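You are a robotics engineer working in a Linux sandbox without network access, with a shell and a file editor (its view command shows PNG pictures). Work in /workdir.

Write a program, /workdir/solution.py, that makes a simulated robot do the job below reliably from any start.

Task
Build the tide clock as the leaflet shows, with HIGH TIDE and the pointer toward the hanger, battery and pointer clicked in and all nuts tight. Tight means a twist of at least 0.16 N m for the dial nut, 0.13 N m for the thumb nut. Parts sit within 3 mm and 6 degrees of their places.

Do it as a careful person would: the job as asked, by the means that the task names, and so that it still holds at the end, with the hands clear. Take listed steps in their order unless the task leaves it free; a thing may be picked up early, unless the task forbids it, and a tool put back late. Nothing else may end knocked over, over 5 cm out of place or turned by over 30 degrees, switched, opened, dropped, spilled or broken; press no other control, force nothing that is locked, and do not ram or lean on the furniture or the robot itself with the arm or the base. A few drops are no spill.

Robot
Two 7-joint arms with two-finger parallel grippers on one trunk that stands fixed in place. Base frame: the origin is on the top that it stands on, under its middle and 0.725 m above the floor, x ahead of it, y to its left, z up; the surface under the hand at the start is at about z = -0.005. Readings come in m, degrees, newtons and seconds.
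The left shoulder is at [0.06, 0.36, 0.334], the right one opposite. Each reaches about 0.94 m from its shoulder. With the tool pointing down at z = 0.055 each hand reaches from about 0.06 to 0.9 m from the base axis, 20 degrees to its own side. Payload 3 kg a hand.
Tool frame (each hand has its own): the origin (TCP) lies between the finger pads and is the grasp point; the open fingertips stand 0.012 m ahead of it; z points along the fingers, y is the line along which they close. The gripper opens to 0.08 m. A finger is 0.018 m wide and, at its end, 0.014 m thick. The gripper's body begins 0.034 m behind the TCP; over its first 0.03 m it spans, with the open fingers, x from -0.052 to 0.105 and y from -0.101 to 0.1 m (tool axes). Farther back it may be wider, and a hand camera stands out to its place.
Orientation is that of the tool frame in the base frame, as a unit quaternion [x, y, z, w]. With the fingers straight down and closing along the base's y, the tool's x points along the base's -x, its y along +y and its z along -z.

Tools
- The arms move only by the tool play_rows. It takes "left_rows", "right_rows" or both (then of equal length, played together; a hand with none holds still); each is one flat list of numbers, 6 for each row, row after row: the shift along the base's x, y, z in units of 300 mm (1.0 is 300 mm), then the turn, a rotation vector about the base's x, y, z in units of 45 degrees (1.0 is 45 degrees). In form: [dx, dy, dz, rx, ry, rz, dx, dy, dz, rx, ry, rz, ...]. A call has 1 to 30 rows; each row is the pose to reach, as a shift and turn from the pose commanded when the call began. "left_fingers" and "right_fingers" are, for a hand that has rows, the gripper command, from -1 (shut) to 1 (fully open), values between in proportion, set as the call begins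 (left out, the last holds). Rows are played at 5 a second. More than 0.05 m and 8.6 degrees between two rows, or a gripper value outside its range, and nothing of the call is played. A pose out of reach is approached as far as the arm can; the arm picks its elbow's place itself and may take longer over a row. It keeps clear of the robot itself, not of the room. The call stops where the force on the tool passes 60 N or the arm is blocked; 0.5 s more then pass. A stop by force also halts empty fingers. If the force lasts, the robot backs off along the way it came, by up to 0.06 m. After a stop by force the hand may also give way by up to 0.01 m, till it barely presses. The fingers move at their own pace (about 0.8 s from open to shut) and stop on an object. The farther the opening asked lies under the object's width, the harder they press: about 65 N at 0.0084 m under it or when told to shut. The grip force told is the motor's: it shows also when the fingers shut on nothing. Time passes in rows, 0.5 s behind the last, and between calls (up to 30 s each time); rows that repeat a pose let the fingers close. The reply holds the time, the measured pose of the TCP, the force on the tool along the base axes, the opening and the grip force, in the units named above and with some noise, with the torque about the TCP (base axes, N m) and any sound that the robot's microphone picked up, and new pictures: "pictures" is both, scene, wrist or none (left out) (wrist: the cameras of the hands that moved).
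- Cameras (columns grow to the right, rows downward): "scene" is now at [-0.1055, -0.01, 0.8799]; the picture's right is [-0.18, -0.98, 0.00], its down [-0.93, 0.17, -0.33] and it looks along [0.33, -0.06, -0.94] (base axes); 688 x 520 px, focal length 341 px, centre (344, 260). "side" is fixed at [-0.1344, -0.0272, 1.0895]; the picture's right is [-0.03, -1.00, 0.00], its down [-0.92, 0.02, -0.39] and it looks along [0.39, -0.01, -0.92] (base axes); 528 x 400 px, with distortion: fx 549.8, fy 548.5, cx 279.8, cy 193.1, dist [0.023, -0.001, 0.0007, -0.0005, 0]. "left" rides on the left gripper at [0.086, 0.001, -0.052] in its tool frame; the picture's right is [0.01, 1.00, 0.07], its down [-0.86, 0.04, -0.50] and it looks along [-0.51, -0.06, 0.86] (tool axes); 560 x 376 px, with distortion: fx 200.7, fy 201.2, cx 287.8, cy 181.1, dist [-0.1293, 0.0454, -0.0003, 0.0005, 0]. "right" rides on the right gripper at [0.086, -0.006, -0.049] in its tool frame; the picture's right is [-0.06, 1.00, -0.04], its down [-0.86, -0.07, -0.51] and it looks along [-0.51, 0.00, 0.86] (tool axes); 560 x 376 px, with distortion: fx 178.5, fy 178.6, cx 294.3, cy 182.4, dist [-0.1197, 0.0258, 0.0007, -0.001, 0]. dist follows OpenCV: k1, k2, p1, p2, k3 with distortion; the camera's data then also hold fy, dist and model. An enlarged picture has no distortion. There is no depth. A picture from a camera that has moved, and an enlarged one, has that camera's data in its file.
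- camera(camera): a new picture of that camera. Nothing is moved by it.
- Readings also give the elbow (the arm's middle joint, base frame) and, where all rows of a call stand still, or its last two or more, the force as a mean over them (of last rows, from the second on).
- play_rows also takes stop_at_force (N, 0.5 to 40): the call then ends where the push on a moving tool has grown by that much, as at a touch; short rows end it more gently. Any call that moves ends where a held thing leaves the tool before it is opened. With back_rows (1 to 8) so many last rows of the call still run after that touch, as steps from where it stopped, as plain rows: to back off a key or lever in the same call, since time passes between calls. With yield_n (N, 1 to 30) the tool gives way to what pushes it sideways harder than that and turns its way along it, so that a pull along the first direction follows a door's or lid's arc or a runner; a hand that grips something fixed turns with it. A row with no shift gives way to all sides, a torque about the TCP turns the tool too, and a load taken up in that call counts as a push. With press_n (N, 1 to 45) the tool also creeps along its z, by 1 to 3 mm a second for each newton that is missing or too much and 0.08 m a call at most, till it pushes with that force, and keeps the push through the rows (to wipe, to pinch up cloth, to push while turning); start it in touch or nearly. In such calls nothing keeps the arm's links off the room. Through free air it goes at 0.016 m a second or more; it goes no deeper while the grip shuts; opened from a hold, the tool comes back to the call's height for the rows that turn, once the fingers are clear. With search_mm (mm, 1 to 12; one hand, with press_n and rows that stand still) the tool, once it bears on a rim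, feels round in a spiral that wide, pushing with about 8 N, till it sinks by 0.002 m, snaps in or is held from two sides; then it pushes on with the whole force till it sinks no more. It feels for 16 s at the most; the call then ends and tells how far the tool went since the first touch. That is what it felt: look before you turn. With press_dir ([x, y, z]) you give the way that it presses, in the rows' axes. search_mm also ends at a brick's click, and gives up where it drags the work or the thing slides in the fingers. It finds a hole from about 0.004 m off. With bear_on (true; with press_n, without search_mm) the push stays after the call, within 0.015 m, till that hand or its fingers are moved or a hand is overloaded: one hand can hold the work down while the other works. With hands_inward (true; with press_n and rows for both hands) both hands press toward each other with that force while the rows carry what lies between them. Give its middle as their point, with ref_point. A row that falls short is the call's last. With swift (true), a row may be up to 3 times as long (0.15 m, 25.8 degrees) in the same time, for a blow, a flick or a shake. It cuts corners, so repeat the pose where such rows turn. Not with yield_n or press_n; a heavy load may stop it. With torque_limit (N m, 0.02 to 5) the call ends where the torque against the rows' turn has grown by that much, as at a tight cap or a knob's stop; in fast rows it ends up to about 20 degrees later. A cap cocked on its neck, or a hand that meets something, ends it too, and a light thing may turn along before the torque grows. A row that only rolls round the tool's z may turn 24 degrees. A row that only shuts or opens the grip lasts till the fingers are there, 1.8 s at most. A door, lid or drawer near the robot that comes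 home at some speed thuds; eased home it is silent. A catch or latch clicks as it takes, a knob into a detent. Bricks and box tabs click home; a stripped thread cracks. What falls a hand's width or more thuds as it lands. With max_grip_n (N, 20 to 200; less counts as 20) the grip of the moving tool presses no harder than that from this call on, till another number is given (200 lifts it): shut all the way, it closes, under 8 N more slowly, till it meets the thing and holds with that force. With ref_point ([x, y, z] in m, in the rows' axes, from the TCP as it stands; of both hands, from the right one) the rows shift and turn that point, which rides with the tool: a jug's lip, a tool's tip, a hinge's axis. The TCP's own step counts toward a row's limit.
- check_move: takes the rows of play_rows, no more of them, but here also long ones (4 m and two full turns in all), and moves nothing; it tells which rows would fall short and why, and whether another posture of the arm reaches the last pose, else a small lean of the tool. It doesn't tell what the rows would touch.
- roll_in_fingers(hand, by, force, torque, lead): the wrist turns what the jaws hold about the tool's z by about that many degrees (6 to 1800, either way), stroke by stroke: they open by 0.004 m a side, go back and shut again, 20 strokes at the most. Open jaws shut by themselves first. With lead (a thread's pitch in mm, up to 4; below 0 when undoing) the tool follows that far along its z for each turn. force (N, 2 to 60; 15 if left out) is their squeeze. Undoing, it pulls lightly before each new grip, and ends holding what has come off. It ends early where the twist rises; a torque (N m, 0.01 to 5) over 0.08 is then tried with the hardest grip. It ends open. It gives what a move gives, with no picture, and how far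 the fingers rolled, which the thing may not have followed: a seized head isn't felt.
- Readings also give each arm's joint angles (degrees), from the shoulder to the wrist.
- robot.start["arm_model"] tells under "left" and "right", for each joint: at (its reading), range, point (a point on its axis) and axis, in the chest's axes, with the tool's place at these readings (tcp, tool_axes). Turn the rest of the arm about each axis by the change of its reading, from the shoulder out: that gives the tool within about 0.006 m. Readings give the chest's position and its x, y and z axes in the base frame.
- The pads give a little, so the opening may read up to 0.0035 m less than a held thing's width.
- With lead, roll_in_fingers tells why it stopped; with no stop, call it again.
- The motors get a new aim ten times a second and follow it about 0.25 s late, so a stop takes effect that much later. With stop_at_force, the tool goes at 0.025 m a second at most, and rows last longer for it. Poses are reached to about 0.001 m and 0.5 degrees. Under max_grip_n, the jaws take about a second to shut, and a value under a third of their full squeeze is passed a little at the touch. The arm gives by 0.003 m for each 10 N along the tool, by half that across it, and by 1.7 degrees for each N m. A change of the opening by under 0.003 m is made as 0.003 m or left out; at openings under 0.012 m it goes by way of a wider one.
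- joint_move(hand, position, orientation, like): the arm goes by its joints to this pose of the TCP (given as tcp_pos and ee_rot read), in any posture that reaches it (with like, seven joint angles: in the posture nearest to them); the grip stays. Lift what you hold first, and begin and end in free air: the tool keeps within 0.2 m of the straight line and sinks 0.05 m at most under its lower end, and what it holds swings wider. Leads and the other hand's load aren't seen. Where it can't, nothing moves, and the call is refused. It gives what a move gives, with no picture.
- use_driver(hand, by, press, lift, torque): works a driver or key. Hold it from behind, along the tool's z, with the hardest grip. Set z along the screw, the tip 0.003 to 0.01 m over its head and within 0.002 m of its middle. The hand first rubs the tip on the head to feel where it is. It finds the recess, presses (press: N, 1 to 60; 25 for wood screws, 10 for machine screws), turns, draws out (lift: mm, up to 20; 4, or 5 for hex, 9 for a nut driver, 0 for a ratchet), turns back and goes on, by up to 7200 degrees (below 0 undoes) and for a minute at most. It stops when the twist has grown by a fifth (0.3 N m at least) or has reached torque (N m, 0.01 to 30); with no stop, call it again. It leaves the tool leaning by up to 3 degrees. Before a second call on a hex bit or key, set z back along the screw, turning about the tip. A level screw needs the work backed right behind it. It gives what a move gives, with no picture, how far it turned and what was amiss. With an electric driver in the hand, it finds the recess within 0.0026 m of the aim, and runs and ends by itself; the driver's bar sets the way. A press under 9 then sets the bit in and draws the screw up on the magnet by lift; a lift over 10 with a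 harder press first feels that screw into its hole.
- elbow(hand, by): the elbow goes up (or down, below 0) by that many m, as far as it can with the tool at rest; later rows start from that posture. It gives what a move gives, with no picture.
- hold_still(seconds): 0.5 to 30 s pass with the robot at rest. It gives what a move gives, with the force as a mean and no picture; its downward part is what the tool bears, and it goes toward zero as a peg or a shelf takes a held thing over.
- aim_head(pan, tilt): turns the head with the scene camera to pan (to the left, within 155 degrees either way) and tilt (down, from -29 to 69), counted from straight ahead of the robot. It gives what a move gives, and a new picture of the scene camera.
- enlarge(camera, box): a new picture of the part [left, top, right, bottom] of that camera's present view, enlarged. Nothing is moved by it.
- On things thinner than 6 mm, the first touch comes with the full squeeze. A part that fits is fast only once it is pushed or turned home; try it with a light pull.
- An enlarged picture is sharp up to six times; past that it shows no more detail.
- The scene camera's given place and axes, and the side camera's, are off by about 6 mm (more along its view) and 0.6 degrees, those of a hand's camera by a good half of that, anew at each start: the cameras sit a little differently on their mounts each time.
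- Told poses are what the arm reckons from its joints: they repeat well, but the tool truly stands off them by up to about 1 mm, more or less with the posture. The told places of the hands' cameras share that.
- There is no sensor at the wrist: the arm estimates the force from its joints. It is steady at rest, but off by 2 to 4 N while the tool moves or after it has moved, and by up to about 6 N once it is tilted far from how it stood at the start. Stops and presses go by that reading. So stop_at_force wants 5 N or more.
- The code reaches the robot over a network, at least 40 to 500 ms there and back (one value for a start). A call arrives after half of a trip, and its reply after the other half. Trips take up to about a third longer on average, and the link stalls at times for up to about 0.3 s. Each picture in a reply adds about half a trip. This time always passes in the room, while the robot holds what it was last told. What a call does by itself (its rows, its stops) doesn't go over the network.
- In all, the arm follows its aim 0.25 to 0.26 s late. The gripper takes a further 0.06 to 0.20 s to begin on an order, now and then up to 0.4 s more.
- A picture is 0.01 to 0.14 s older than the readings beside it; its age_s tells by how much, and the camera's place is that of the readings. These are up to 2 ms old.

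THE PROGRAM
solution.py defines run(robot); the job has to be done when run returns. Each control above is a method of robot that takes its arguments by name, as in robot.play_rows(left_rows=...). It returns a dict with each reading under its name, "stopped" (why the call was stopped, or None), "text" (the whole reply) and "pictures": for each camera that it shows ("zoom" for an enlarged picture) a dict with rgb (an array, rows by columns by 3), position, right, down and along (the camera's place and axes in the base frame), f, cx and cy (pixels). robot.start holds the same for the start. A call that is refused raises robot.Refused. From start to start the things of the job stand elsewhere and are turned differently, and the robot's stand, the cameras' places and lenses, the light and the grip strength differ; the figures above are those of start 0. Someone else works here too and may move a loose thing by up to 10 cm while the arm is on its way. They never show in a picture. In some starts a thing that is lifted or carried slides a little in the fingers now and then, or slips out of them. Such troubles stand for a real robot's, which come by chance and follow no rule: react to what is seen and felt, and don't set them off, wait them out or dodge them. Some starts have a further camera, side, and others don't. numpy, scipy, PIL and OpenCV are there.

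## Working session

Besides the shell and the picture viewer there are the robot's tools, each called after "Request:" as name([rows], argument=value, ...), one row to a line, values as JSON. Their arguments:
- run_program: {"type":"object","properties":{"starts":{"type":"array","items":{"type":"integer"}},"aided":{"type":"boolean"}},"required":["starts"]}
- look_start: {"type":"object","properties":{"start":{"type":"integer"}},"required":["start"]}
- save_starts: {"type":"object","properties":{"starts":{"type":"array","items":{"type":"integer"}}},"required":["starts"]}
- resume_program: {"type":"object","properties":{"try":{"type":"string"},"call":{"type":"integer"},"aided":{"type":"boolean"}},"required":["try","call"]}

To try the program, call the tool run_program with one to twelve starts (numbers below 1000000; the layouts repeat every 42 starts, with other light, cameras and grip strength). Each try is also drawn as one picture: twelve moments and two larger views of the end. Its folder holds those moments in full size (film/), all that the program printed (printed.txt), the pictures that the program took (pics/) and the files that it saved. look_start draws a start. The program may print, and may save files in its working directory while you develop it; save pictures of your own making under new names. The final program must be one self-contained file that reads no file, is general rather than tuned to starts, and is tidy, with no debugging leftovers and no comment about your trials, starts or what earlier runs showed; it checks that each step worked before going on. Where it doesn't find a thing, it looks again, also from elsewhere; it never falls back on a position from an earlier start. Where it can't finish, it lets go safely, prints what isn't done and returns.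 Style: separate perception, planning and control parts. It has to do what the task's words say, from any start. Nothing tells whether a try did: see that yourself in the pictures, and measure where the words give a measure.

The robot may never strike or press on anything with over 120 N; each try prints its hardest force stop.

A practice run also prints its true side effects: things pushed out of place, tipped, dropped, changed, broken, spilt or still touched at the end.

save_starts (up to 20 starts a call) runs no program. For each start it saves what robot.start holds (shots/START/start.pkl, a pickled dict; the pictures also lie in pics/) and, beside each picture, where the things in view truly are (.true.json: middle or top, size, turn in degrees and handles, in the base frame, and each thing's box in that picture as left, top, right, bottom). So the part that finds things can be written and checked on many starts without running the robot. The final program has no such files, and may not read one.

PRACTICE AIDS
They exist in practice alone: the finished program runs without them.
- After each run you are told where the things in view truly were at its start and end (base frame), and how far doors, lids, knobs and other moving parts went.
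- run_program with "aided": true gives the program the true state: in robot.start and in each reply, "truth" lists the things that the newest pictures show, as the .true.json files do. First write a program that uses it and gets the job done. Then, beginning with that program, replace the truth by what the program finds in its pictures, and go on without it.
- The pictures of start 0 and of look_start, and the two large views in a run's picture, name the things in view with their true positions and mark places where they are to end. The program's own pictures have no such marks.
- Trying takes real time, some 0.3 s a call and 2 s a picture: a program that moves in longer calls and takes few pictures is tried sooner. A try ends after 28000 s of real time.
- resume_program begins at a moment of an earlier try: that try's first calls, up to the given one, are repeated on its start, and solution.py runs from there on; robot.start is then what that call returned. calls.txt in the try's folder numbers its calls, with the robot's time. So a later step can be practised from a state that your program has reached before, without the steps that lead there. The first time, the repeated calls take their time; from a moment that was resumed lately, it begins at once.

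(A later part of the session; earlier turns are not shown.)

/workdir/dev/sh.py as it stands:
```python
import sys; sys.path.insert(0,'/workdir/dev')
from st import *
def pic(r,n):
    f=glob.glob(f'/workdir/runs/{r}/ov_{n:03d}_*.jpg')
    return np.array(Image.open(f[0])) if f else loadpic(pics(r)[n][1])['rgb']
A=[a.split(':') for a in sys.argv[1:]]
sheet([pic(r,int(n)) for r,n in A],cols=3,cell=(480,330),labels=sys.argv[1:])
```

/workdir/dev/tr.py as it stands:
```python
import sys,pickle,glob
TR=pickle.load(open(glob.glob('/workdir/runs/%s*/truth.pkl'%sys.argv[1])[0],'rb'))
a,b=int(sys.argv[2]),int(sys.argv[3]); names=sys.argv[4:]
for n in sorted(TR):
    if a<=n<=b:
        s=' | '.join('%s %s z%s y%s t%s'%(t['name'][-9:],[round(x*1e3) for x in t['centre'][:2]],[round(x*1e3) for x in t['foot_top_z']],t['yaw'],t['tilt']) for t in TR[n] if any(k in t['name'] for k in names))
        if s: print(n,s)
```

Request:
run_program(starts=[0,10,13,21,22,26,32,39], aided=true)

```text
start 0: the program ran to its end; ended at 1370 s after 980 calls; force stops 3, the hardest at 69 N; side effects: none; picture: runs/036_start0/film.png
truly, at the start (base frame, m): wooden clock case middle [0.24, -0.028, 0.025], turned -89.0 degrees; clock movement middle [0.082, 0.231, 0.017], turned 103.0 degrees; tide dial middle [0.289, -0.373, 0.0], turned 96.0 degrees; porthole ring middle [0.401, 0.292, 0.004], turned -169.0 degrees; clock battery middle [0.226, 0.281, 0.007], turned -98.0 degrees; clock pointer middle [0.158, -0.185, 0.001], turned -151.0 degrees; thumb nut middle [0.123, 0.004, 0.001], turned 36.0 degrees; thumb nut middle [0.066, -0.208, 0.001], turned 153.0 degrees; leaflet middle [0.529, -0.029, 0.128], turned -103.0 degrees
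truly, at the end (base frame, m): wooden clock case middle [0.226, -0.017, 0.025], turned -169.0 degrees; tide dial middle [0.222, 0.002, 0.031], turned -169.0 degrees; porthole ring middle [0.222, 0.003, 0.035], turned 11.0 degrees; clock battery middle [0.218, 0.022, 0.018], turned -169.0 degrees; clock pointer middle [0.225, -0.013, 0.043], turned -170.0 degrees; thumb nut middle [0.285, 0.014, 0.05], turned -57.0 degrees; thumb nut middle [0.159, -0.01, 0.05], turned 96.0 degrees
[264] Setback: no hand can get at the dial nut
[980] The tide clock is built.

start 10: the program ran to its end; ended at 446 s after 368 calls; force stops 0; side effects: none; picture: runs/036_start10/film.png
truly, at the start (base frame, m): wooden clock case middle [0.298, -0.148, 0.031], turned 148.0 degrees; clock movement middle [0.135, 0.171, 0.021], turned -165.0 degrees; tide dial middle [0.407, -0.434, 0.003], turned 0.0 degrees; porthole ring middle [0.402, 0.057, 0.006], turned 148.0 degrees; clock battery middle [0.251, 0.07, 0.004], turned -69.0 degrees; dial nut middle [0.488, -0.117, 0.001], turned 19.0 degrees; clock pointer middle [0.47, -0.177, 0.003], turned 143.0 degrees; thumb nut middle [0.173, -0.359, 0.003], turned 89.0 degrees; thumb nut middle [0.32, -0.316, 0.003], turned -171.0 degrees; leaflet middle [0.637, -0.071, 0.139], turned -88.0 degrees
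truly, at the end (base frame, m): wooden clock case middle [0.299, -0.148, 0.031], turned 148.0 degrees; clock movement middle [0.313, -0.125, 0.028], turned 148.0 degrees; tide dial middle [0.311, -0.13, 0.037], turned 150.0 degrees; porthole ring middle [0.402, 0.057, 0.006], turned 148.0 degrees; clock battery middle [0.322, -0.11, 0.022], turned 148.0 degrees; dial nut middle [0.31, -0.129, 0.038], turned 58.0 degrees; clock pointer middle [0.47, -0.177, 0.003], turned 143.0 degrees; thumb nut middle [0.173, -0.359, 0.003], turned 89.0 degrees; thumb nut middle [0.32, -0.316, 0.003], turned -171.0 degrees
[75] Setback: the battery is no longer under the hand
[202] Setback: the clock has moved away under the hand
[255] Setback: the clock has moved away under the hand
[325] Setback: the clock has moved away under the hand
[361] Setback: the clock has moved away under the hand
[368] Not done: dial nut, pointer, ring, first thumb nut, second thumb nut

start 13: the program ran to its end; ended at 1137 s after 1010 calls; force stops 0; side effects: none; picture: runs/036_start13/film.png
truly, at the start (base frame, m): wooden clock case middle [0.397, 0.042, 0.028], turned -158.0 degrees; clock movement middle [0.239, -0.158, 0.019], turned -130.0 degrees; tide dial middle [0.411, 0.227, 0.002], turned 118.0 degrees; porthole ring middle [0.411, -0.288, 0.005], turned -152.0 degrees; clock battery middle [0.279, 0.202, 0.009], turned -87.0 degrees; dial nut middle [0.151, -0.272, 0.0], turned -98.0 degrees; clock pointer middle [0.231, -0.298, 0.002], turned 88.0 degrees; thumb nut middle [0.426, -0.097, 0.002], turned -29.0 degrees; thumb nut middle [0.283, -0.243, 0.002], turned 84.0 degrees; leaflet middle [0.634, 0.0, 0.12], turned -85.0 degrees
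truly, at the end (base frame, m): wooden clock case middle [0.405, 0.051, 0.028], turned 103.0 degrees; clock movement middle [0.429, 0.057, 0.025], turned 102.0 degrees; tide dial middle [0.425, 0.056, 0.034], turned 105.0 degrees; porthole ring middle [0.425, 0.056, 0.038], turned 102.0 degrees; clock battery middle [0.445, 0.06, 0.02], turned 102.0 degrees; dial nut middle [0.425, 0.056, 0.035], turned 163.0 degrees; clock pointer middle [0.409, 0.053, 0.047], turned 102.0 degrees; thumb nut middle [0.41, 0.12, 0.053], turned 12.0 degrees; thumb nut middle [0.439, -0.009, 0.053], turned 176.0 degrees
[223] Setback: the left hand did not get through: stopped in row 12 (left hand): the held thing left the tool; the commanded pose is now the measured one
[1010] The tide clock is built.

start 21: the program ran to its end; ended at 919 s after 748 calls; force stops 0; side effects: none; picture: runs/036_start21/film.png
truly, at the start (base frame, m): wooden clock case middle [0.411, 0.148, 0.028], turned -161.0 degrees; clock movement middle [0.212, 0.428, 0.018], turned 69.0 degrees; tide dial middle [0.158, 0.141, -0.001], turned 161.0 degrees; porthole ring middle [0.415, -0.055, 0.003], turned 171.0 degrees; clock battery middle [0.357, 0.339, 0.0], turned -75.0 degrees; dial nut middle [0.214, 0.02, -0.003], turned 124.0 degrees; clock pointer middle [0.219, -0.124, 0.0], turned -125.0 degrees; thumb nut middle [0.079, -0.002, 0.0], turned -143.0 degrees; thumb nut middle [0.261, -0.042, 0.0], turned 31.0 degrees; leaflet middle [0.631, 0.112, 0.128], turned -93.0 degrees
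truly, at the end (base frame, m): wooden clock case middle [0.371, 0.116, 0.028], turned 135.0 degrees; clock movement middle [0.39, 0.135, 0.025], turned 135.0 degrees; tide dial middle [0.386, 0.132, 0.034], turned 136.0 degrees; porthole ring middle [0.387, 0.132, 0.039], turned 135.0 degrees; clock battery middle [0.402, 0.148, 0.019], turned 135.0 degrees; dial nut middle [0.387, 0.132, 0.036], turned 100.0 degrees; clock pointer middle [0.374, 0.119, 0.048], turned 135.0 degrees; thumb nut middle [0.079, -0.002, 0.0], turned -143.0 degrees; thumb nut middle [0.335, 0.184, 0.055], turned 45.0 degrees
[356] Setback: the right hand did not get through: stopped in row 18 (right hand): the arm was blocked; the commanded pose is now the measured one
[418] Setback: the ring is no longer under the hand
[648] Setback: no hand can get at the thumb nut
[677] Setback: no hand can get at the thumb nut
[713] Setback: the thumb nut is no longer under the hand
[742] Setback: no hand can get at the thumb nut
[748] Not done: second thumb nut

start 22: the program did not end by itself; ended at 38440 s after 39018 calls; force stops 0; side effects: the hand isn't clear of tc works; picture: runs/036_start22/film.png
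truly, at the start (base frame, m): wooden clock case middle [0.295, -0.121, 0.033], turned 101.0 degrees; clock movement middle [0.116, 0.008, 0.023], turned -140.0 degrees; tide dial middle [0.413, 0.107, 0.005], turned 107.0 degrees; porthole ring middle [0.365, -0.401, 0.009], turned -73.0 degrees; clock battery middle [0.24, 0.047, 0.006], turned -120.0 degrees; dial nut middle [0.221, -0.207, 0.004], turned -113.0 degrees; clock pointer middle [0.446, -0.217, 0.006], turned 92.0 degrees; thumb nut middle [0.31, -0.293, 0.006], turned 48.0 degrees; leaflet middle [0.625, -0.184, 0.123], turned -95.0 degrees
truly, at the end (base frame, m): wooden clock case middle [0.295, -0.121, 0.033], turned 101.0 degrees; clock movement middle [0.116, 0.008, 0.023], turned -140.0 degrees; tide dial middle [0.413, 0.107, 0.005], turned 107.0 degrees; porthole ring middle [0.365, -0.401, 0.009], turned -73.0 degrees; clock battery middle [0.24, 0.047, 0.006], turned -120.0 degrees; dial nut middle [0.221, -0.207, 0.004], turned -113.0 degrees; clock pointer middle [0.446, -0.217, 0.006], turned 92.0 degrees; thumb nut middle [0.31, -0.293, 0.006], turned 48.0 degrees

start 26: the program ran to its end; ended at 893 s after 774 calls; force stops 0; side effects: none; picture: runs/036_start26/film.png
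truly, at the start (base frame, m): wooden clock case middle [0.322, -0.098, 0.03], turned -33.0 degrees; clock movement middle [0.088, -0.108, 0.021], turned -114.0 degrees; tide dial middle [0.506, -0.238, 0.003], turned -90.0 degrees; porthole ring middle [0.18, 0.078, 0.007], turned 23.0 degrees; clock battery middle [0.126, 0.008, 0.004], turned -21.0 degrees; dial nut middle [0.676, -0.315, 0.002], turned -120.0 degrees; clock pointer middle [0.521, -0.42, 0.004], turned 149.0 degrees; thumb nut middle [0.21, -0.194, 0.004], turned 152.0 degrees; thumb nut middle [0.474, -0.452, 0.004], turned 110.0 degrees; leaflet middle [0.467, 0.145, 0.131], turned -45.0 degrees
truly, at the end (base frame, m): wooden clock case middle [0.358, -0.096, 0.03], turned -104.0 degrees; clock movement middle [0.335, -0.09, 0.027], turned -104.0 degrees; tide dial middle [0.339, -0.091, 0.036], turned -102.0 degrees; porthole ring middle [0.339, -0.092, 0.04], turned 76.0 degrees; clock battery middle [0.319, -0.086, 0.022], turned -104.0 degrees; dial nut middle [0.339, -0.091, 0.037], turned 105.0 degrees; clock pointer middle [0.355, -0.095, 0.049], turned -104.0 degrees; thumb nut middle [0.322, -0.157, 0.056], turned -137.0 degrees; thumb nut middle [0.355, -0.026, 0.056], turned 15.0 degrees
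[642] Setback: the left hand did not get through: stopped in row 9 (left hand): the arm was blocked; the commanded pose is now the measured one
[774] The tide clock is built.

start 32: the program ran to its end; ended at 332 s after 254 calls; force stops 0; side effects: none; picture: runs/036_start32/film.png
truly, at the start (base frame, m): wooden clock case middle [0.389, -0.195, 0.028], turned 9.0 degrees; clock movement middle [0.359, 0.039, 0.018], turned -153.0 degrees; tide dial middle [0.427, 0.179, 0.0], turned 61.0 degrees; porthole ring middle [0.467, -0.443, 0.004], turned -89.0 degrees; clock battery middle [0.216, -0.118, 0.001], turned 9.0 degrees; clock pointer middle [0.28, 0.041, 0.001], turned -178.0 degrees; thumb nut middle [0.261, -0.409, 0.001], turned -168.0 degrees; thumb nut middle [0.256, -0.277, 0.001], turned 153.0 degrees; leaflet middle [0.633, -0.061, 0.126], turned -93.0 degrees
truly, at the end (base frame, m): wooden clock case middle [0.389, -0.195, 0.028], turned 9.0 degrees; clock movement middle [0.393, -0.221, 0.025], turned 9.0 degrees; tide dial middle [0.393, -0.217, 0.034], turned 10.0 degrees; porthole ring middle [0.467, -0.443, 0.004], turned -89.0 degrees; clock battery middle [0.396, -0.238, 0.019], turned 8.0 degrees; dial nut middle [0.152, -0.492, -0.001], turned -159.0 degrees; clock pointer middle [0.28, 0.041, 0.001], turned -178.0 degrees; thumb nut middle [0.261, -0.409, 0.001], turned -168.0 degrees; thumb nut middle [0.256, -0.277, 0.001], turned 153.0 degrees
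[76] Setback: the battery is no longer under the hand
[190] Setback: no hand can get at the dial nut
[209] Setback: no hand can get at the dial nut
[228] Setback: no hand can get at the dial nut
[247] Setback: no hand can get at the dial nut
[254] Not done: dial nut, pointer, ring, first thumb nut, second thumb nut

start 39: the program ran to its end; ended at 90 s after 65 calls; force stops 0; side effects: tc works is still touched; picture: runs/036_start39/film.png
truly, at the start (base frame, m): wooden clock case middle [0.27, -0.049, 0.03], turned -56.0 degrees; clock movement middle [0.105, 0.18, 0.021], turned -24.0 degrees; tide dial middle [0.364, 0.21, 0.003], turned 174.0 degrees; porthole ring middle [0.407, -0.269, 0.006], turned 83.0 degrees; clock battery middle [0.132, -0.255, 0.003], turned 16.0 degrees; dial nut middle [0.299, 0.102, 0.001], turned -71.0 degrees; clock pointer middle [0.197, 0.146, 0.003], turned 7.0 degrees; thumb nut middle [0.215, -0.307, 0.003], turned 10.0 degrees; thumb nut middle [0.29, -0.203, 0.003], turned -169.0 degrees; leaflet middle [0.596, -0.015, 0.14], turned -84.0 degrees
truly, at the end (base frame, m): wooden clock case middle [0.27, -0.049, 0.03], turned -56.0 degrees; clock movement middle [0.105, 0.179, 0.081], turned -24.0 degrees; tide dial middle [0.364, 0.21, 0.003], turned 174.0 degrees; porthole ring middle [0.407, -0.269, 0.006], turned 83.0 degrees; clock battery middle [0.132, -0.255, 0.003], turned 16.0 degrees; dial nut middle [0.299, 0.102, 0.001], turned -71.0 degrees; clock pointer middle [0.197, 0.146, 0.003], turned 7.0 degrees; thumb nut middle [0.215, -0.307, 0.003], turned 10.0 degrees; thumb nut middle [0.29, -0.203, 0.003], turned -169.0 degrees
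[58] Setback: the right hand did not get through: out of reach
[59] Setback: the right hand did not get through: out of reach
[60] Setback: the right hand did not get through: out of reach
[61] Setback: the right hand did not get through: out of reach
[62] Setback: the right hand did not get through: out of reach
[63] Setback: the right hand did not get through: out of reach
[64] Setback: the right hand did not get through: out of reach
[65] Setback: the right hand did not get through: out of reach
[65] Not done: movement, battery, dial, dial nut, pointer, ring, first thumb nut, second thumb nut
```

```bash
cd /workdir; W=230 ./lg 036_start22 36 60 all | head -50; echo; W=230 ./lg 036_start39 41 60 all
```

```text
 36   60   . enlarge right
 36   60   calib right [-1.2 -3.1 -7.6] [ 0.52 -0.09 -0.31] size1.0161 level-0.8 ['0.88', '0.88', '0.85', '0.82', '0.85', '0.88', '0.88', '0.86'] ERR[-0.3 -0.6 0.2] y-0.2
 37   60   . check right right hand would fall short: row 14, 15 (row 14: the arm would meet the robot's body; short by 0.026 m and 0.0 degrees; another posture of the arm reaches the last pose)
 38   60   . check right right hand would fall short: row 16, 17 (row 16: the arm would meet the robot's body; short by 0.042 m and 0.0 degrees; another posture of the arm reaches the last pose)
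 39   60   . check right ok
 39   60 >> study  movement    real110
 40   60   . check right right hand would fall short: row 9 (row 9: the arm would meet the robot's body; short by 0.014 m and 1.0 degrees; another posture of the arm reaches the last pose)
 41   60   . check right right hand would fall short: row 14 (row 14: the arm would meet the robot's body; short by 0.029 m and 0.0 degrees; another posture of the arm reaches the last pose)
 42   60   . check right right hand would fall short: row 13 (row 13: the arm would meet the robot's body; short by 0.007 m and 0.0 degrees; another posture of the arm reaches the last pose)
 43   60   . check right right hand would fall short: row 15 (row 15: the arm would meet the robot's body; short by 0.009 m and 0.0 degrees; another posture of the arm reaches the last pose)
 44   60   . check right right hand would fall short: row 10 (row 10: the arm would meet the robot's body; short by 0.026 m and 2.0 degrees; another posture of the arm reaches the last pose)
 45   60   . check right right hand would fall short: row 15 (row 15: the arm would meet the robot's body; short by 0.038 m and 0.0 degrees; another posture of the arm reaches the last pose)
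 46   60   . check right ok
 47   64   . play_ r 8 [152.7 49.9 111.1] F [0.3 0.1 2.4] Tz 0.0 w16.9 
 48   64   . enlarge right
 48   64   find_again True movement [118.8 4.2 -0.8] yaw-140.3 sc0.79 ERR[0.1 -0.7 0.2] y-0.3
 49   64   . check right right hand would fall short: row 18 (row 18: the arm would meet the robot's body; short by 0.026 m and 0.0 degrees; another posture of the arm reaches the last pose)
 50   64   . check right ok
 50   64   move right clock [ 0  0 28] 150 pitch 0.0 cost1.47
 50   64 >> take  movement   real115
 51   66   . elbow r 0 [153.2 49.9 111.1] F [-0.2 1.0 0.7] Tz -0.12 w16.9 right hand out of reach, approached as far as the arm can: row 1
 52   66   . check right ok
 53   72   . play_ r 24 [265.8 -39.4 91.2] F [0.9 0.3 0.8] Tz -0.34 w16.9 
 54   73   . play_ r 5 [118.7 3.7 91.0] F [0.5 1.1 0.8] Tz -0.13 w16.9 
 55   76   . play_ r 2 [119.2 4.1 62.4] F [0.4 1.1 2.1] Tz 0.03 w16.9 
 56   76   . enlarge right
 56   76   triangulate movement [118.6 4.4 -0.1] yaw-139.9 d [-0.2 0.2 0.8] sc0.58 n371 ERR[-0.0 -0.5 0.9] y0.1
 56   76   triangulate movement [118.5 4.5 -0.1] yaw-139.9 d [-0.1 0.1 0.0] sc0.71 n187 ERR[-0.1 -0.4 0.9] y0.1
 57   76   . play_ r 1 [119.0 4.0 62.5] F [0.5 0.3 2.0] Tz 0.1 w16.9 
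 58   78   . play_ r 10 [119.0 4.0 62.5] F [0.5 0.3 2.0] Tz 0.09 w16.9 right hand out of reach, approached as far as the arm can: row 2 (row 2: the arm would meet the robot's body; short by 0.004 m and 0.0 degrees)
 59   78   . play_ r 9 [119.0 4.0 62.5] F [0.5 0.4 2.0] Tz 0.08 w16.9 right hand out of reach, approached as far as the arm can: row 2 (row 2: the arm would meet the robot's body; short by 0.005 m and 0.0 degrees)
 60   79   . play_ r 9 [119.0 4.0 62.5] F [0.5 0.3 2.1] Tz 0.08 w16.9 right hand out of reach, approached as far as the arm can: row 2 (row 2: the arm would meet the robot's body; short by 0.005 m and 0.0 degrees)

 41   68   . play_ r 1 [115.2 168.1 85.4] F [1.0 -0.9 1.7] Tz 0.07 w16.8 
 42   68   . enlarge right
 42   68   find_again True movement [106.4 183.8 -3.2] yaw-23.8 sc0.74 ERR[-0.3 0.1 0.8] y0.2
 43   68   . check right right hand would fall short: row 8, 9, 10, 11 (row 8: the arm would meet the robot's body; short by 0.021 m and 0.0 degrees; another posture of the arm reaches the last pose)
 44   68   . check right right hand would fall short: row 9, 10, 11, 12 (row 9: the arm would meet the robot's body; short by 0.022 m and 0.0 degrees; another posture of the arm reaches the last pose)
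 45   68   . check right right hand would fall short: row 9, 10, 11 (row 9: the arm would meet the robot's body; short by 0.025 m and 0.0 degrees; another posture of the arm reaches the last pose)
 46   68   . check right right hand would fall short: row 9, 10, 11 (row 9: the arm would meet the robot's body; short by 0.024 m and 0.0 degrees; another posture of the arm reaches the last pose)
 47   68   . check right right hand would fall short: row 9, 10, 11, 12 (row 9: the arm would meet the robot's body; short by 0.023 m and 0.0 degrees; another posture of the arm reaches the last pose)
 48   68   . check right right hand would fall short: row 20, 21 (row 20: the arm would meet the robot's body; short by 0.021 m and 0.0 degrees; another posture of the arm reaches the last pose)
 49   68   . check right ok
 49   68   move right clock [ 0  0 28] 270 pitch 0.0 cost1.95
 49   68 >> take  movement   real118
 50   72   . elbow r 0 [114.9 168.1 85.2] F [0.5 0.4 1.2] Tz 0.1 w16.8 right hand out of reach, approached as far as the arm can: row 1
 51   72   . check right ok
 52   76   . play_ r 17 [106.7 183.8 89.4] F [1.5 0.0 1.1] Tz 0.07 w16.8 
 53   78   . play_ r 2 [106.7 183.5 59.9] F [0.6 0.1 1.6] Tz 0.0 w16.8 
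 54   78   . enlarge right
 54   78   triangulate movement [107.0 183.2 -2.6] yaw-23.8 d [0.7 -0.6 0.6] sc0.74 n369 ERR[0.4 -0.6 1.4] y0.2
 54   78   triangulate movement [107.0 183.1 -2.6] yaw-23.8 d [-0.0 -0.1 0.0] sc0.82 n176 ERR[0.4 -0.7 1.4] y0.2
 55   79   . play_ r 1 [106.7 183.5 60.1] F [0.5 0.0 1.6] Tz 0.0 w16.8 
 56   82   . play_ r 10 [106.9 183.6 36.7] F [0.5 -0.6 0.7] Tz 0.05 w16.8 
 57   83   . play_ r 1 [107.1 183.5 38.0] F [-0.1 -0.5 1.3] Tz -0.01 w6.4 
 58   84   . play_ r 4 [107.1 182.7 97.8] F [-0.3 0.4 -0.2] Tz -0.01 w6.4 right hand out of reach, approached as far as the arm can: row 4 (row 4: the arm would meet the other arm; short by 0.02 m and 0.0 degrees)
 58   84 PRINT Setback: the right hand did not get through: out of reach
 58   84 >> free_hands  real130
 59   85   . play_ r 1 [107.1 182.8 97.7] F [-0.3 0.3 -0.2] Tz -0.01 w6.4 right hand out of reach, approached as far as the arm can: row 1 (row 1: the arm would meet the other arm; short by 0.02 m and 0.0 degrees)
 59   85 PRINT Setback: the right hand did not get through: out of reach
 59   85 >> free_hands  real131
 60   86   . play_ r 1 [107.1 182.8 97.7] F [-0.2 0.3 -0.3] Tz -0.02 w6.4 right hand out of reach, approached as far as the arm can: row 1 (row 1: the arm would meet the other arm; short by 0.02 m and 0.0 degrees)
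 60   86 PRINT Setback: the right hand did not get through: out of reach
 60   86 >> free_hands  real132
```

```bash
cd /workdir; f(){ awk -v a=$2 -v b=$3 '$1>=a && $1<=b' runs/$1/log.txt | grep -v seen | cut -c1-250; }; f 036_start21 350 360; echo; f 036_start26 636 646; echo; W=150 ./lg 036_start21 630 748 | grep -v seen; echo;  W=150 ./lg 036_start10 70 76;  W=150 ./lg 036_start10 175 260 | grep -v seen
```

```text
350  443   . check right ok
351  444   . play_ r 3 [444.4 160.6 195.4] F [-0.1 0.7 -2.4] Tz -0.12 w23.1 q [59, 26, -6, 104, 3, 50, 58] 
352  444   . enlarge right
352  444   find_again True case [404.7 169.7 -7.4] yaw169.2 sc0.74 ERR[0.4 -0.1 -0.4] y0.2
353  444   . enlarge right
353  444   track_clock case [404.7 169.7 -7.1] yaw169.1 d [0.1 -0.0 0.3] sc0.71 n482 ERR[0.5 -0.1 -0.1] y0.1
353  444   track_clock case [404.8 169.7 -7.0] yaw169.1 d [-0.0 0.0 0.4] sc0.87 n186 ERR[0.5 -0.1 -0.0] y0.1
354  444   . enlarge right
354  444   inspect dial nut [404.9 169.8 30.7] yaw169.1 d [-0.2 0.3 0.1] sc0.63 n90 ERR[0.9 -0.2 -0.3]
354  444 >> fit_part pointer  real632
354  444 >> choose pointer pointer  real632
355  444   . check right ok
356  450   . play_ r 18 [407.2 -352.1 521.0] F [0.5 -0.2 -1.7] Tz -0.15 w23.1 q [36, -41, -23, 125, -14, 94, 18] the right forearm leant on something, up to 28 N | stops so far: 1 | stopped in row 18 (right hand): the arm was blocked; the commanded p
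356  450 PRINT Setback: the right hand did not get through: stopped in row 18 (right hand): the arm was blocked; the commanded pose is now the measured one
356  450 >> free_hands  real635
357  451   . play_ r 1 [407.5 -352.2 521.2] F [0.8 0.0 -1.7] Tz -0.14 w23.1 q [36, -41, -23, 125, -14, 94, 18] the right forearm leant on something, up to 9 N | stops so far: 1
358  452   . play_ r 1 [407.5 -352.0 521.1] F [0.8 0.0 -1.7] Tz -0.14 w23.1 q [36, -41, -23, 125, -14, 94, 18] stops so far: 1
358  452 >> survey  real637
359  453   . elbow r 0 [407.4 -352.0 520.7] F [1.3 -1.5 -1.2] Tz -0.12 w23.1 q [29, -39, -18, 125, -11, 93, 14] right hand out of reach, approached as far as the arm can: row 1 | stops so far: 1
360  453   . check right ok

636  738   . check left ok
637  740   . play_ l 3 [395.0 -89.2 181.7] F [-1.6 -0.6 -0.4] Tz 0.07 w24.2 q [100, 21, -48, 124, 22, 44, 42] 
638  740   . enlarge left
638  740   find_again True case [352.1 -98.8 -2.5] yaw-92.1 sc0.70 ERR[0.7 0.5 0.5] y-0.1
639  740   . enlarge left
639  740   track_clock case [352.0 -98.7 -2.1] yaw-91.8 d [-0.1 0.1 0.4] sc0.63 n627 ERR[0.6 0.6 0.9] y0.2
639  740   track_clock case [351.9 -98.7 -2.7] yaw-91.7 d [-0.2 0.1 -0.2] sc0.71 n53 ERR[0.5 0.6 0.3] y0.3
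640  740   . enlarge left
640  740   inspect thumb nut [348.7 -166.0 50.2] yaw-91.7 d [-0.2 0.3 0.7] sc0.62 n90 ERR[-0.3 1.0 1.2]
640  740 >> fit_part second thumb nut  real1261
640  740 >> choose thumb nut second thumb nut  real1261
641  740   . check left ok
642  746   . play_ l 11 [385.9 102.9 410.1] F [-0.2 0.5 -0.3] Tz -0.07 w24.2 q [89, -37, -41, 133, -24, 77, 41] the left forearm leant on something, up to 56 N | stops so far: 1 | stopped in row 9 (left hand): the arm was blocked; the commanded pose 
642  746 PRINT Setback: the left hand did not get through: stopped in row 9 (left hand): the arm was blocked; the commanded pose is now the measured one
642  746 >> free_hands  real1264
643  747   . play_ l 1 [385.9 102.8 410.2] F [-0.2 0.5 -0.3] Tz -0.06 w24.2 q [89, -37, -41, 133, -24, 77, 41] stops so far: 1
644  748   . play_ l 1 [385.9 102.8 410.1] F [-0.2 0.6 -0.3] Tz -0.06 w24.2 q [89, -37, -41, 133, -24, 77, 41] stops so far: 1
644  748 >> survey  real1265
645  749   . elbow l 0 [385.9 102.9 410.0] F [-0.1 -0.3 -0.1] Tz -0.01 w24.2 q [58, -28, -17, 134, -9, 72, 27] left hand out of reach, approached as far as the arm can: row 1 | stops so far: 1
646  749   . check left ok

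630  757   inspect thumb nut [335.6 183.7 49.3] yaw134.9 d [0.3 -0.1 0.7] sc0.67 n90 ERR[0.6 -0.3 0.3]
630  757 >> fit_part second thumb nut  real1197
630  757 >> search_table thumb nut  real1197
641  777 >> choose thumb nut second thumb nut  real1210
645  785 >> study  thumb nut    real1217
648  790   find_again True case [79.6 -2.8 -7.4] yaw0.1 sc0.67 ERR[-307.1 -134.5 -0.4] y-134.9
648  790 PRINT Setback: no hand can get at the thumb nut
648  790 >> free_hands  real1221
651  793 >> survey  real1223
660  798 >> fit_part second thumb nut  real1234
660  798 >> search_table thumb nut  real1234
669  812 >> choose thumb nut second thumb nut  real1244
674  820 >> study  thumb nut    real1250
677  824   find_again True case [80.2 -3.0 -7.4] yaw0.2 sc0.66 ERR[-306.5 -134.7 -0.4] y-134.8
677  824 PRINT Setback: no hand can get at the thumb nut
677  824 >> free_hands  real1254
680  827 >> survey  real1256
689  832 >> fit_part second thumb nut  real1267
689  832 >> search_table thumb nut  real1267
698  846 >> choose thumb nut second thumb nut  real1277
703  854 >> study  thumb nut    real1284
707  861   find_again True thumb nut [78.6 -2.5 -7.4] yaw0.0 sc0.70 ERR[-0.4 -0.5 -0.4]
708  861   move left table [0 0 6] 180 pitch 54 cost3.15
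708  861 >> take  thumb nut   real1293
713  874   triangulate thumb nut [79.7 -2.6 -6.6] yaw0.0 d [1.0 -0.1 0.8] sc0.45 n166 ERR[0.7 -0.6 0.4]
713  874   triangulate thumb nut [79.7 -2.5 -6.6] yaw0.0 d [0.0 0.0 0.0] sc0.23 n76 ERR[0.7 -0.5 0.4]
713  874 PRINT Setback: the thumb nut is no longer under the hand
713  874 >> free_hands  real1301
716  877 >> survey  real1304
725  883 >> fit_part second thumb nut  real1315
725  883 >> search_table thumb nut  real1315
734  897 >> choose thumb nut second thumb nut  real1324
739  905 >> study  thumb nut    real1331
742  909   find_again True case [79.9 -3.1 -7.4] yaw0.2 sc0.66 ERR[-306.8 -134.8 -0.4] y-134.8
742  909 PRINT Setback: no hand can get at the thumb nut
742  909 >> free_hands  real1335
748  919 PRINT Not done: second thumb nut
748  919 END real1342

 70   96   find_again True battery [250.8 72.3 -3.0] yaw-68.7 sc0.84 ERR[-0.2 2.3 0.3] y0.3 truetilt151
 71   96   move right clock [-18.8   0.    4. ] 0 pitch 0.0 cost1.09
 71   96 >> take  battery   real152
 75  101   triangulate battery [250.9 72.3 -3.8] yaw-68.7 d [0.0 0.0 -0.7] sc0.35 n220 ERR[49.9 -90.7 -0.5] y-30.7 truetilt95
 75  101   triangulate battery [250.9 72.3 -3.8] yaw-68.7 d [0.0 0.0 0.0] sc0.01 n110 ERR[49.9 -90.7 -0.5] y-30.7 truetilt95
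 75  101 PRINT Setback: the battery is no longer under the hand
 75  101 >> free_hands  real156
175  225 >> bring_over  dial nut  real291
178  227   track_clock case [310.1 -128.6 -2.7] yaw148.4 d [-0.1 0.2 0.3] sc0.81 n366 ERR[0.6 0.9 1.3] y0.4
178  227   track_clock case [310.2 -128.5 -2.8] yaw148.4 d [-0.1 0.0 0.2] sc0.84 n160 ERR[0.6 1.0 1.2] y0.4
179  227   line_up dial nut [310.1 -128.6 83.4] yaw13.4 tilt0.3 d [0.4 0.3 0.3] sc0.91 n72 ERR[0.1 0.4 1.4]
179  227   line_up movement [310.7 -128.0 3.0] yaw148.2 d [-0.4 0.2 -0.2] sc0.88 n42 ERR[0.9 0.5 0.0] y0.2
179  227 >> lower_into  dial nut  real294
181  229   line_up dial nut [310.5 -128.8 58.3] yaw13.4 tilt0.4 d [-0.2 -0.6 -0.4] sc0.88 n68 ERR[0.5 0.2 0.3]
181  229   line_up movement [310.4 -128.4 3.1] yaw148.2 d [-0.1 -0.4 -0.1] sc0.89 n40 ERR[0.6 0.1 0.1] y0.2
184  235   landed at 40.99 off [0.3 -0.2 5.2]
184  235 >> run dial nut real305
184  235 >> run_down dial nut real305
188  241   gauge_nut case [309.1 -129.5 -3.0] yaw148.4 d [-0.5 -0.8 0.0] sc0.68 n57 ERR[-0.5 -0.0 1.0] y0.4
188  241   gauge_nut dial nut [309.8 -129.2 39.4] yaw148.4 d [0.0 0.0 -1.2] sc0.85 n69 ERR[-0.2 -0.2 0.4]
188  241   = gauge_nut 5.01
191  244   watch_turning case [309.9 -128.9 -3.1] yaw148.5 d [0.2 -0.2 -0.1] sc0.69 n311 ERR[0.3 0.6 0.9] y0.5
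191  244   = watch_turning -0.12
193  246   watch_turning case [309.9 -129.0 -3.0] yaw149.2 d [0.0 0.0 -0.0] sc0.58 n239 ERR[0.3 0.5 1.0] y1.2
193  246   = watch_turning -0.70
197  253   gauge_nut case [310.4 -128.9 -3.0] yaw149.2 d [0.5 0.1 0.0] sc0.46 n48 ERR[0.9 0.6 1.0] y1.2
197  253   gauge_nut dial nut [311.2 -128.6 39.2] yaw149.2 d [0.0 0.0 0.5] sc0.27 n71 ERR[1.2 0.4 1.2]
197  253   = gauge_nut 4.74
200  256   watch_turning case [310.1 -128.9 -3.0] yaw148.5 d [0.2 0.1 0.0] sc0.64 n290 ERR[0.6 0.6 1.0] y0.5
200  256   = watch_turning 0.69
202  258   watch_turning case [310.7 -130.0 -3.2] yaw148.8 d [0.5 -1.2 -0.2] sc0.09 n236 ERR[1.1 -0.5 0.8] y0.8
202  258   = watch_turning None
202  258   = run_stroke None gap 3.89
202  258 PRINT Setback: the clock has moved away under the hand
202  258 >> free_hands  real344
205  262 >> survey  real348
216  268 >> fit_part dial nut  real365
216  268 >> study  case   real365
219  278   find_again True case [310.3 -129.2 -3.0] yaw148.4 sc0.74 ERR[0.7 0.3 1.0] y0.4
220  278   track_clock case [310.1 -129.2 -2.9] yaw148.4 d [-0.1 0.0 0.1] sc0.73 n483 ERR[0.6 0.3 1.1] y0.4
220  278   track_clock case [310.1 -129.1 -3.0] yaw148.4 d [-0.1 0.1 0.0] sc0.87 n189 ERR[0.5 0.4 1.0] y0.4
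221  278   inspect dial nut [311.0 -128.8 38.5] yaw148.4 d [-0.4 -0.0 0.2] sc0.65 n90 ERR[-0.0 0.2 1.5]
221  278 >> run dial nut real372
226  292 >> run_down dial nut real381
230  295   gauge_nut case [309.7 -129.6 -3.0] yaw148.4 d [-0.4 -0.6 0.0] sc0.68 n47 ERR[-0.8 -0.1 1.0] y0.4
230  295   gauge_nut dial nut [310.7 -129.3 37.9] yaw148.4 d [0.0 0.0 -0.5] sc0.80 n57 ERR[-0.3 -0.3 0.9]
230  295   = gauge_nut 3.43
233  298   watch_turning case [310.2 -128.8 -3.3] yaw148.4 d [0.1 0.2 -0.3] sc0.68 n309 ERR[-0.4 0.7 0.7] y0.4
233  298   = watch_turning -0.02
235  301   watch_turning case [310.0 -129.1 -3.2] yaw148.9 d [-0.1 0.0 -0.2] sc0.60 n238 ERR[-0.5 0.4 0.8] y0.9
235  301   = watch_turning -0.45
239  307   gauge_nut case [308.8 -129.0 -3.0] yaw148.9 d [-1.1 -0.1 0.0] sc0.72 n45 ERR[-1.7 0.4 1.0] y0.9
239  307   gauge_nut dial nut [309.8 -128.7 36.7] yaw148.9 d [0.0 0.0 -0.5] sc0.83 n57 ERR[-1.2 0.3 0.7]
239  307   = gauge_nut 2.25
242  310   watch_turning case [310.0 -129.0 -3.3] yaw148.4 d [-0.0 -0.0 -0.3] sc0.65 n288 ERR[-0.6 0.5 0.7] y0.4
242  310   = watch_turning 0.43
244  312   watch_turning case [310.0 -129.2 -3.0] yaw148.9 d [0.2 -0.0 -0.0] sc0.60 n238 ERR[-0.6 0.3 1.0] y0.9
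244  312   = watch_turning -0.43
248  319   gauge_nut case [308.1 -129.9 -3.0] yaw148.9 d [-1.9 -0.7 0.0] sc0.76 n44 ERR[-2.5 -0.4 1.0] y0.9
248  319   gauge_nut dial nut [309.0 -129.6 36.1] yaw148.9 d [0.0 0.0 0.9] sc0.81 n58 ERR[-1.0 0.4 0.1]
248  319   = gauge_nut 1.71
251  322   watch_turning case [310.1 -129.0 -3.3] yaw148.4 d [0.2 0.1 -0.3] sc0.63 n294 ERR[-0.4 0.4 0.7] y0.4
251  322   = watch_turning 0.44
253  324   watch_turning case [310.9 -130.4 -3.4] yaw148.8 d [1.0 -1.1 -0.4] sc0.65 n276 ERR[0.4 -0.9 0.6] y0.8
253  324   = watch_turning -0.43
255  326   watch_turning case [310.8 -130.5 -3.3] yaw151.0 d [0.1 -0.3 -0.3] sc0.13 n237 ERR[0.2 -1.0 0.7] y3.0
255  326   = watch_turning None
255  326   = run_stroke None gap 1.02
255  326 PRINT Setback: the clock has moved away under the hand
255  326 >> free_hands  real444
258  329 >> survey  real449
```

```bash
cd /workdir; f(){ awk -v a=$2 -v b=$3 '$1>=a && $1<=b' runs/$1/log.txt | grep -v seen | grep '  \. ' | grep -v enlarge| cut -c1-200; }; f 036_start10 184 202;  python dev/sh.py 036_start10:193 036_start10:197 036_start10:202 036_start21:648 036_start21:707 036_start21:713; python dev/tr.py 036_start10 184 204 'wooden clock case' 'dial nut' | uniq -f1
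```

```text
184  235   . play_ r 1 [310.7 -128.2 54.3] F [-2.9 -1.6 5.9] Tz 0.01 w17.5 q [50, 9, -5, 165, 8, 6, 24] 
185  236   . play_ r 1 [310.7 -128.3 54.4] F [-2.1 -0.7 0.3] Tz 0.01 w17.5 q [50, 9, -5, 165, 8, 6, 24] 
186  240   . play_ r 13 [310.6 -128.1 54.3] F [0.1 -1.3 -0.9] Tz -0.02 w27.3 q [-2, 12, 34, 162, -42, 10, -165] 
187  241   . play_ r 1 [310.6 -128.1 54.3] F [0.0 -1.3 -0.7] Tz -0.01 w17.5 q [-2, 12, 34, 162, -42, 10, -165] 
189  242   . play_ r 1 [310.7 -128.1 54.2] F [-1.5 -3.1 9.6] Tz -0.01 w17.5 q [-2, 12, 34, 162, -42, 10, -165] 
190  244   . play_ r 7 [310.3 -129.2 53.7] F [-1.2 -4.1 4.2] Tz 0.04 w17.5 q [31, 9, 9, 165, -12, 6, -37] 
192  246   . play_ r 7 [310.3 -128.3 53.3] F [-2.6 0.2 4.4] Tz 0.1 w17.5 q [67, 10, -18, 164, 26, 7, 86] 
194  248   . play_ r 1 [310.4 -128.3 53.5] F [-1.4 -0.1 0.6] Tz 0.11 w17.5 q [67, 10, -18, 164, 26, 7, 85] 
195  251   . play_ r 15 [310.1 -128.2 53.0] F [-1.0 0.5 -1.5] Tz 0.05 w27.3 q [5, 12, 28, 163, -38, 9, -139] 
196  253   . play_ r 1 [310.1 -128.2 53.0] F [-1.0 0.2 -1.5] Tz 0.06 w17.5 q [5, 11, 28, 163, -38, 9, -139] 
198  254   . play_ r 2 [310.2 -128.3 52.8] F [-2.6 -1.3 7.8] Tz 0.03 w17.5 q [5, 12, 28, 163, -38, 9, -138] 
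199  256   . play_ r 7 [310.2 -128.8 52.4] F [-1.1 -1.2 3.9] Tz 0.0 w17.5 q [41, 9, 1, 165, -2, 6, -14] 
201  258   . play_ r 6 [310.4 -128.7 52.0] F [-2.6 -1.5 4.2] Tz 0.01 w17.5 q [68, 10, -18, 164, 28, 7, 85] 
184 lock case [298, -148] z[-4, 65] y148.0 t0 | dial nut [310, -129] z[39, 48] y32.0 t0
190 lock case [298, -148] z[-4, 65] y148.0 t0 | dial nut [310, -129] z[38, 48] y-117.0 t0
192 lock case [298, -148] z[-4, 65] y148.0 t0 | dial nut [311, -129] z[38, 47] y92.0 t0
196 lock case [298, -148] z[-4, 65] y148.0 t0 | dial nut [310, -129] z[38, 47] y92.0 t0
199 lock case [298, -148] z[-4, 65] y148.0 t0 | dial nut [310, -129] z[37, 47] y-58.0 t0
200 lock case [298, -148] z[-4, 65] y148.0 t0 | dial nut [310, -129] z[38, 47] y-58.0 t0
201 lock case [298, -148] z[-4, 65] y148.0 t0 | dial nut [311, -129] z[37, 46] y-179.0 t0
```

View /tmp/m1.png

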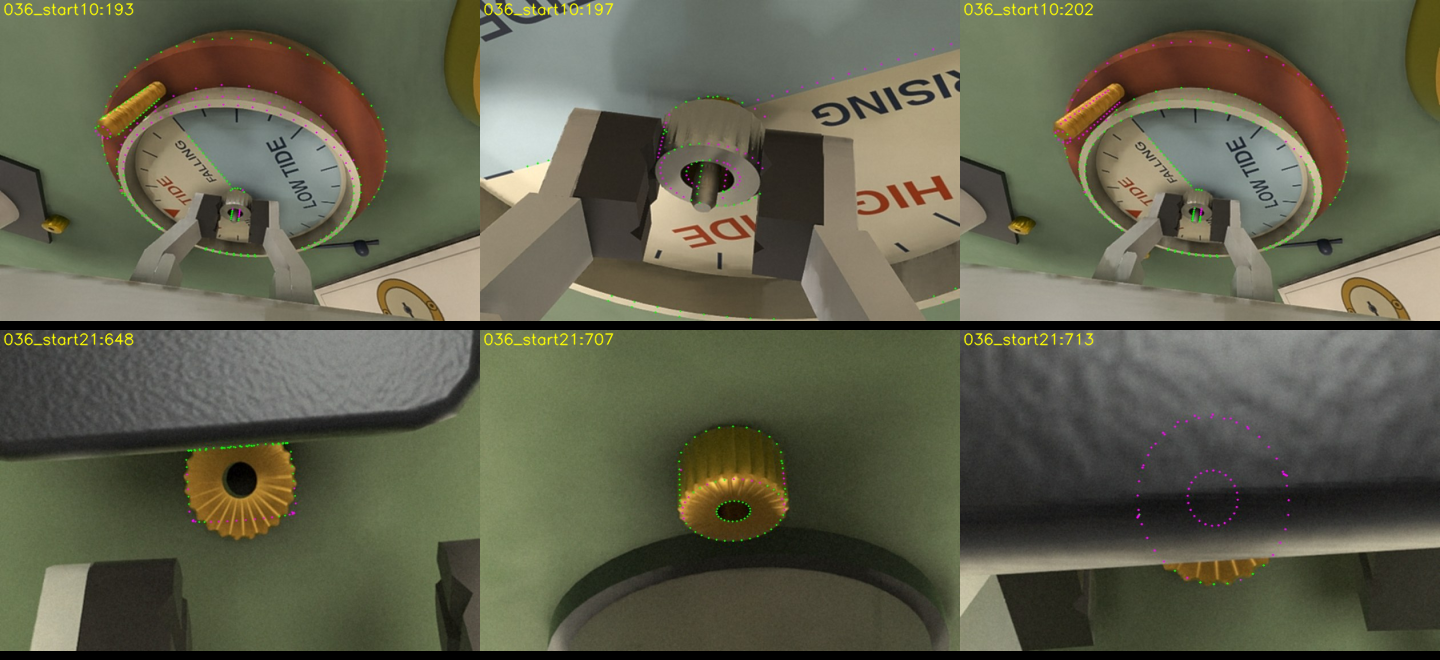

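```bash
cd /workdir; f(){ awk -v a=$2 -v b=$3 '$1>=a && $1<=b' runs/$1/log.txt | grep -v seen | grep -v enlarge| sed 's/ F \[[^]]*\] Tz [-0-9.]*//; s/hand would fall short//; s/the arm would //' | cut -c1-170; }; f 036_start32 176 191; echo; W=150 ./lg 036_start0 240 330 | grep -v seen | head -30; grep -n 'stops so far' runs/036_start0/log.txt | grep -v 'FORCE' | grep 'stopped' | cut -c1-330
```

```text
176  238   . play_ l 1 [381.3 -155.5 69.0] w2.0 q [48, 34, 10, 114, -10, 33, -104] 
177  244   . play_ l 29 [381.4 -156.1 45.0] w2.0 q [48, 37, 9, 113, -11, 31, -104] stopped in row 28 (left hand): FORCE
178  245   . play_ l 1 [381.7 -155.8 45.0] w2.0 q [48, 37, 9, 113, -11, 31, -104] 
179  245   line_up dial [392.9 -216.9 27.5] yaw10.1 tilt0.1 d [-0.1 0.1 0.0] sc0.80 n148 ERR[-0.1 0.1 -0.5] y-0.9
179  245   landed at 32.96 off [0.8 -0.4 -0.0]
180  246   . play_ l 1 [381.7 -155.8 45.0] w2.0 q [48, 37, 9, 113, -11, 31, -104] 
181  247   . play_ l 1 [381.7 -155.8 45.0] w6.2 q [48, 37, 10, 113, -11, 31, -104] 
182  248   . play_ l 3 [381.9 -156.0 106.0] w6.2 q [46, 29, 12, 114, -10, 37, -105] 
182  248 >> study  case   real317
183  248   . check left ok
184  250   . play_ l 2 [385.1 -199.4 182.7] w6.2 q [47, 27, 14, 104, -8, 50, -105] 
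185  250   find_again True case [391.9 -216.9 -5.9] yaw8.3 sc0.80 ERR[-0.4 -0.9 0.1] y-0.7
186  250   track_clock case [391.9 -216.7 -6.0] yaw8.3 d [0.0 0.2 -0.1] sc0.81 n422 ERR[-0.4 -0.8 0.0] y-0.7
186  250   track_clock case [392.1 -216.3 -5.8] yaw8.4 d [0.2 0.5 0.0] sc0.88 n186 ERR[-0.2 -0.3 0.2] y-0.6
187  250   inspect dial [392.5 -217.2 27.6] yaw10.2 d [-0.0 -0.1 0.1] sc0.87 n188 ERR[-0.5 -0.2 -0.4] y0.2
187  250 >> fit_part dial nut  real322
187  250 >> choose dial nut dial nut  real322
187  250 >> study  dial nut   real322
188  250   . check left ok
189  254   . play_ l 9 [511.0 104.3 94.1] w6.2 q [27, 19, 2, 134, -2, 27, -109] 
190  254   find_again True case [555.6 147.7 -5.9] yaw89.5 sc0.61 ERR[163.3 363.6 0.1] y80.5
190  254 PRINT Setback: no hand can get at the dial nut
190  254 >> free_hands  real325
191  255   . play_ l 1 [510.9 104.0 94.2] w6.2 q [27, 19, 2, 134, -2, 27, -109] 

240  378   line_up dial [220.7 -27.5 50.3] yaw-88.3 tilt0.6 d [-0.3 0.2 -0.0] sc0.82 n171 ERR[0.7 0.5 1.3] y-0.3 truetilt1
240  378   line_up movement [221.0 -27.5 0.9] yaw-89.1 d [-0.2 -0.0 -0.0] sc0.37 n15 ERR[-0.7 0.5 0.9] y-0.1
244  386   line_up dial [221.4 -27.9 26.1] yaw-88.4 tilt0.6 d [0.1 -0.0 0.3] sc0.82 n158 ERR[0.4 0.1 1.1] y-0.4 truetilt1
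244  386   landed at 33.38 off [0.2 -0.4 0.3]
247  390 >> study  case   real435
250  392   find_again True case [221.0 -27.5 -4.7] yaw-89.7 sc0.77 ERR[0.4 0.9 0.3] y-0.7
251  392   track_clock case [221.0 -27.4 -4.8] yaw-89.7 d [0.0 0.1 -0.1] sc0.71 n417 ERR[0.4 1.0 0.2] y-0.7
251  392   track_clock case [221.1 -27.3 -4.7] yaw-89.7 d [0.1 0.1 -0.0] sc0.88 n188 ERR[0.5 1.0 0.3] y-0.7
252  392   inspect dial [220.8 -28.4 25.7] yaw-88.4 d [-0.2 0.1 -0.1] sc0.89 n181 ERR[0.8 0.6 0.7] y-0.4
252  392 >> fit_part dial nut  real440
252  392 >> choose dial nut dial nut  real440
255  400 >> study  dial nut   real445
264  419   find_again True case [-93.9 265.4 -4.7] yaw90.0 sc0.64 ERR[-314.5 293.7 0.3] y179.0
264  419 PRINT Setback: no hand can get at the dial nut
264  419 >> free_hands  real460
267  423 >> survey  real462
285  443 >> fit_part dial nut  real493
285  443 >> search_table dial nut  real493
288  458 >> choose dial nut dial nut  real501
289  458 >> study  dial nut    real503
293  465   find_again True dial nut [129.0 -449.8 -4.7] yaw0.0 sc0.94 ERR[0.0 -0.8 0.3]
294  465   move right table [0.  0.  2.5] 135 pitch 54 cost3.07
294  465 >> take  dial nut   real510
298  472   triangulate dial nut [129.0 -449.8 -4.8] yaw0.0 d [-0.0 -0.0 -0.1] sc0.78 n177 ERR[-0.0 -0.8 0.2]
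298  472   triangulate dial nut [128.9 -449.8 -4.8] yaw0.0 d [-0.0 -0.1 0.0] sc0.80 n88 ERR[-0.1 -0.8 0.2]
302  478 >> set_down    real521
313  507 >> choose dial nut dial nut  real556
314  507 >> study  dial nut    real557
318  515   find_again True dial nut [336.6 59.1 -4.7] yaw0.0 sc0.94 ERR[0.6 0.1 0.3]
319  515   move right clock [0.  0.  2.5] 165 pitch 0.0 cost0.01
1251:762 1098   . play_ r 4 [214.9 -93.3 61.9] F [-2.6 -2.3 1.1] Tz -0.15 w16.8 q [24, 5, 29, 170, -24, 6, -149] stops so far: 1, the hardest at 69 N | stopped in row 4 (right hand): the force on the tool passed its limit at 69 N (the readings are from after the stop); the commanded pose is now the measured one
1252:763 1099   . play_ r 4 [214.7 -94.3 62.1] F [-1.0 0.0 1.2] Tz 0.07 w16.8 q [23, 5, 30, 170, -23, 6, -150] stops so far: 2, the hardest at 69 N | stopped in row 2 (right hand): the force on the tool passed its limit at 62 N (the readings are from after the stop); the commanded pose is now the measured one
1253:764 1100   . play_ r 4 [214.4 -94.8 62.4] F [-4.0 -8.0 7.5] Tz -0.03 w16.8 q [23, 4, 30, 170, -23, 6, -149] stops so far: 3, the hardest at 69 N | stopped in row 2 (right hand): the force on the tool passed its limit at 60 N (the readings are from after the stop); the commanded pose is now the measured one
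```

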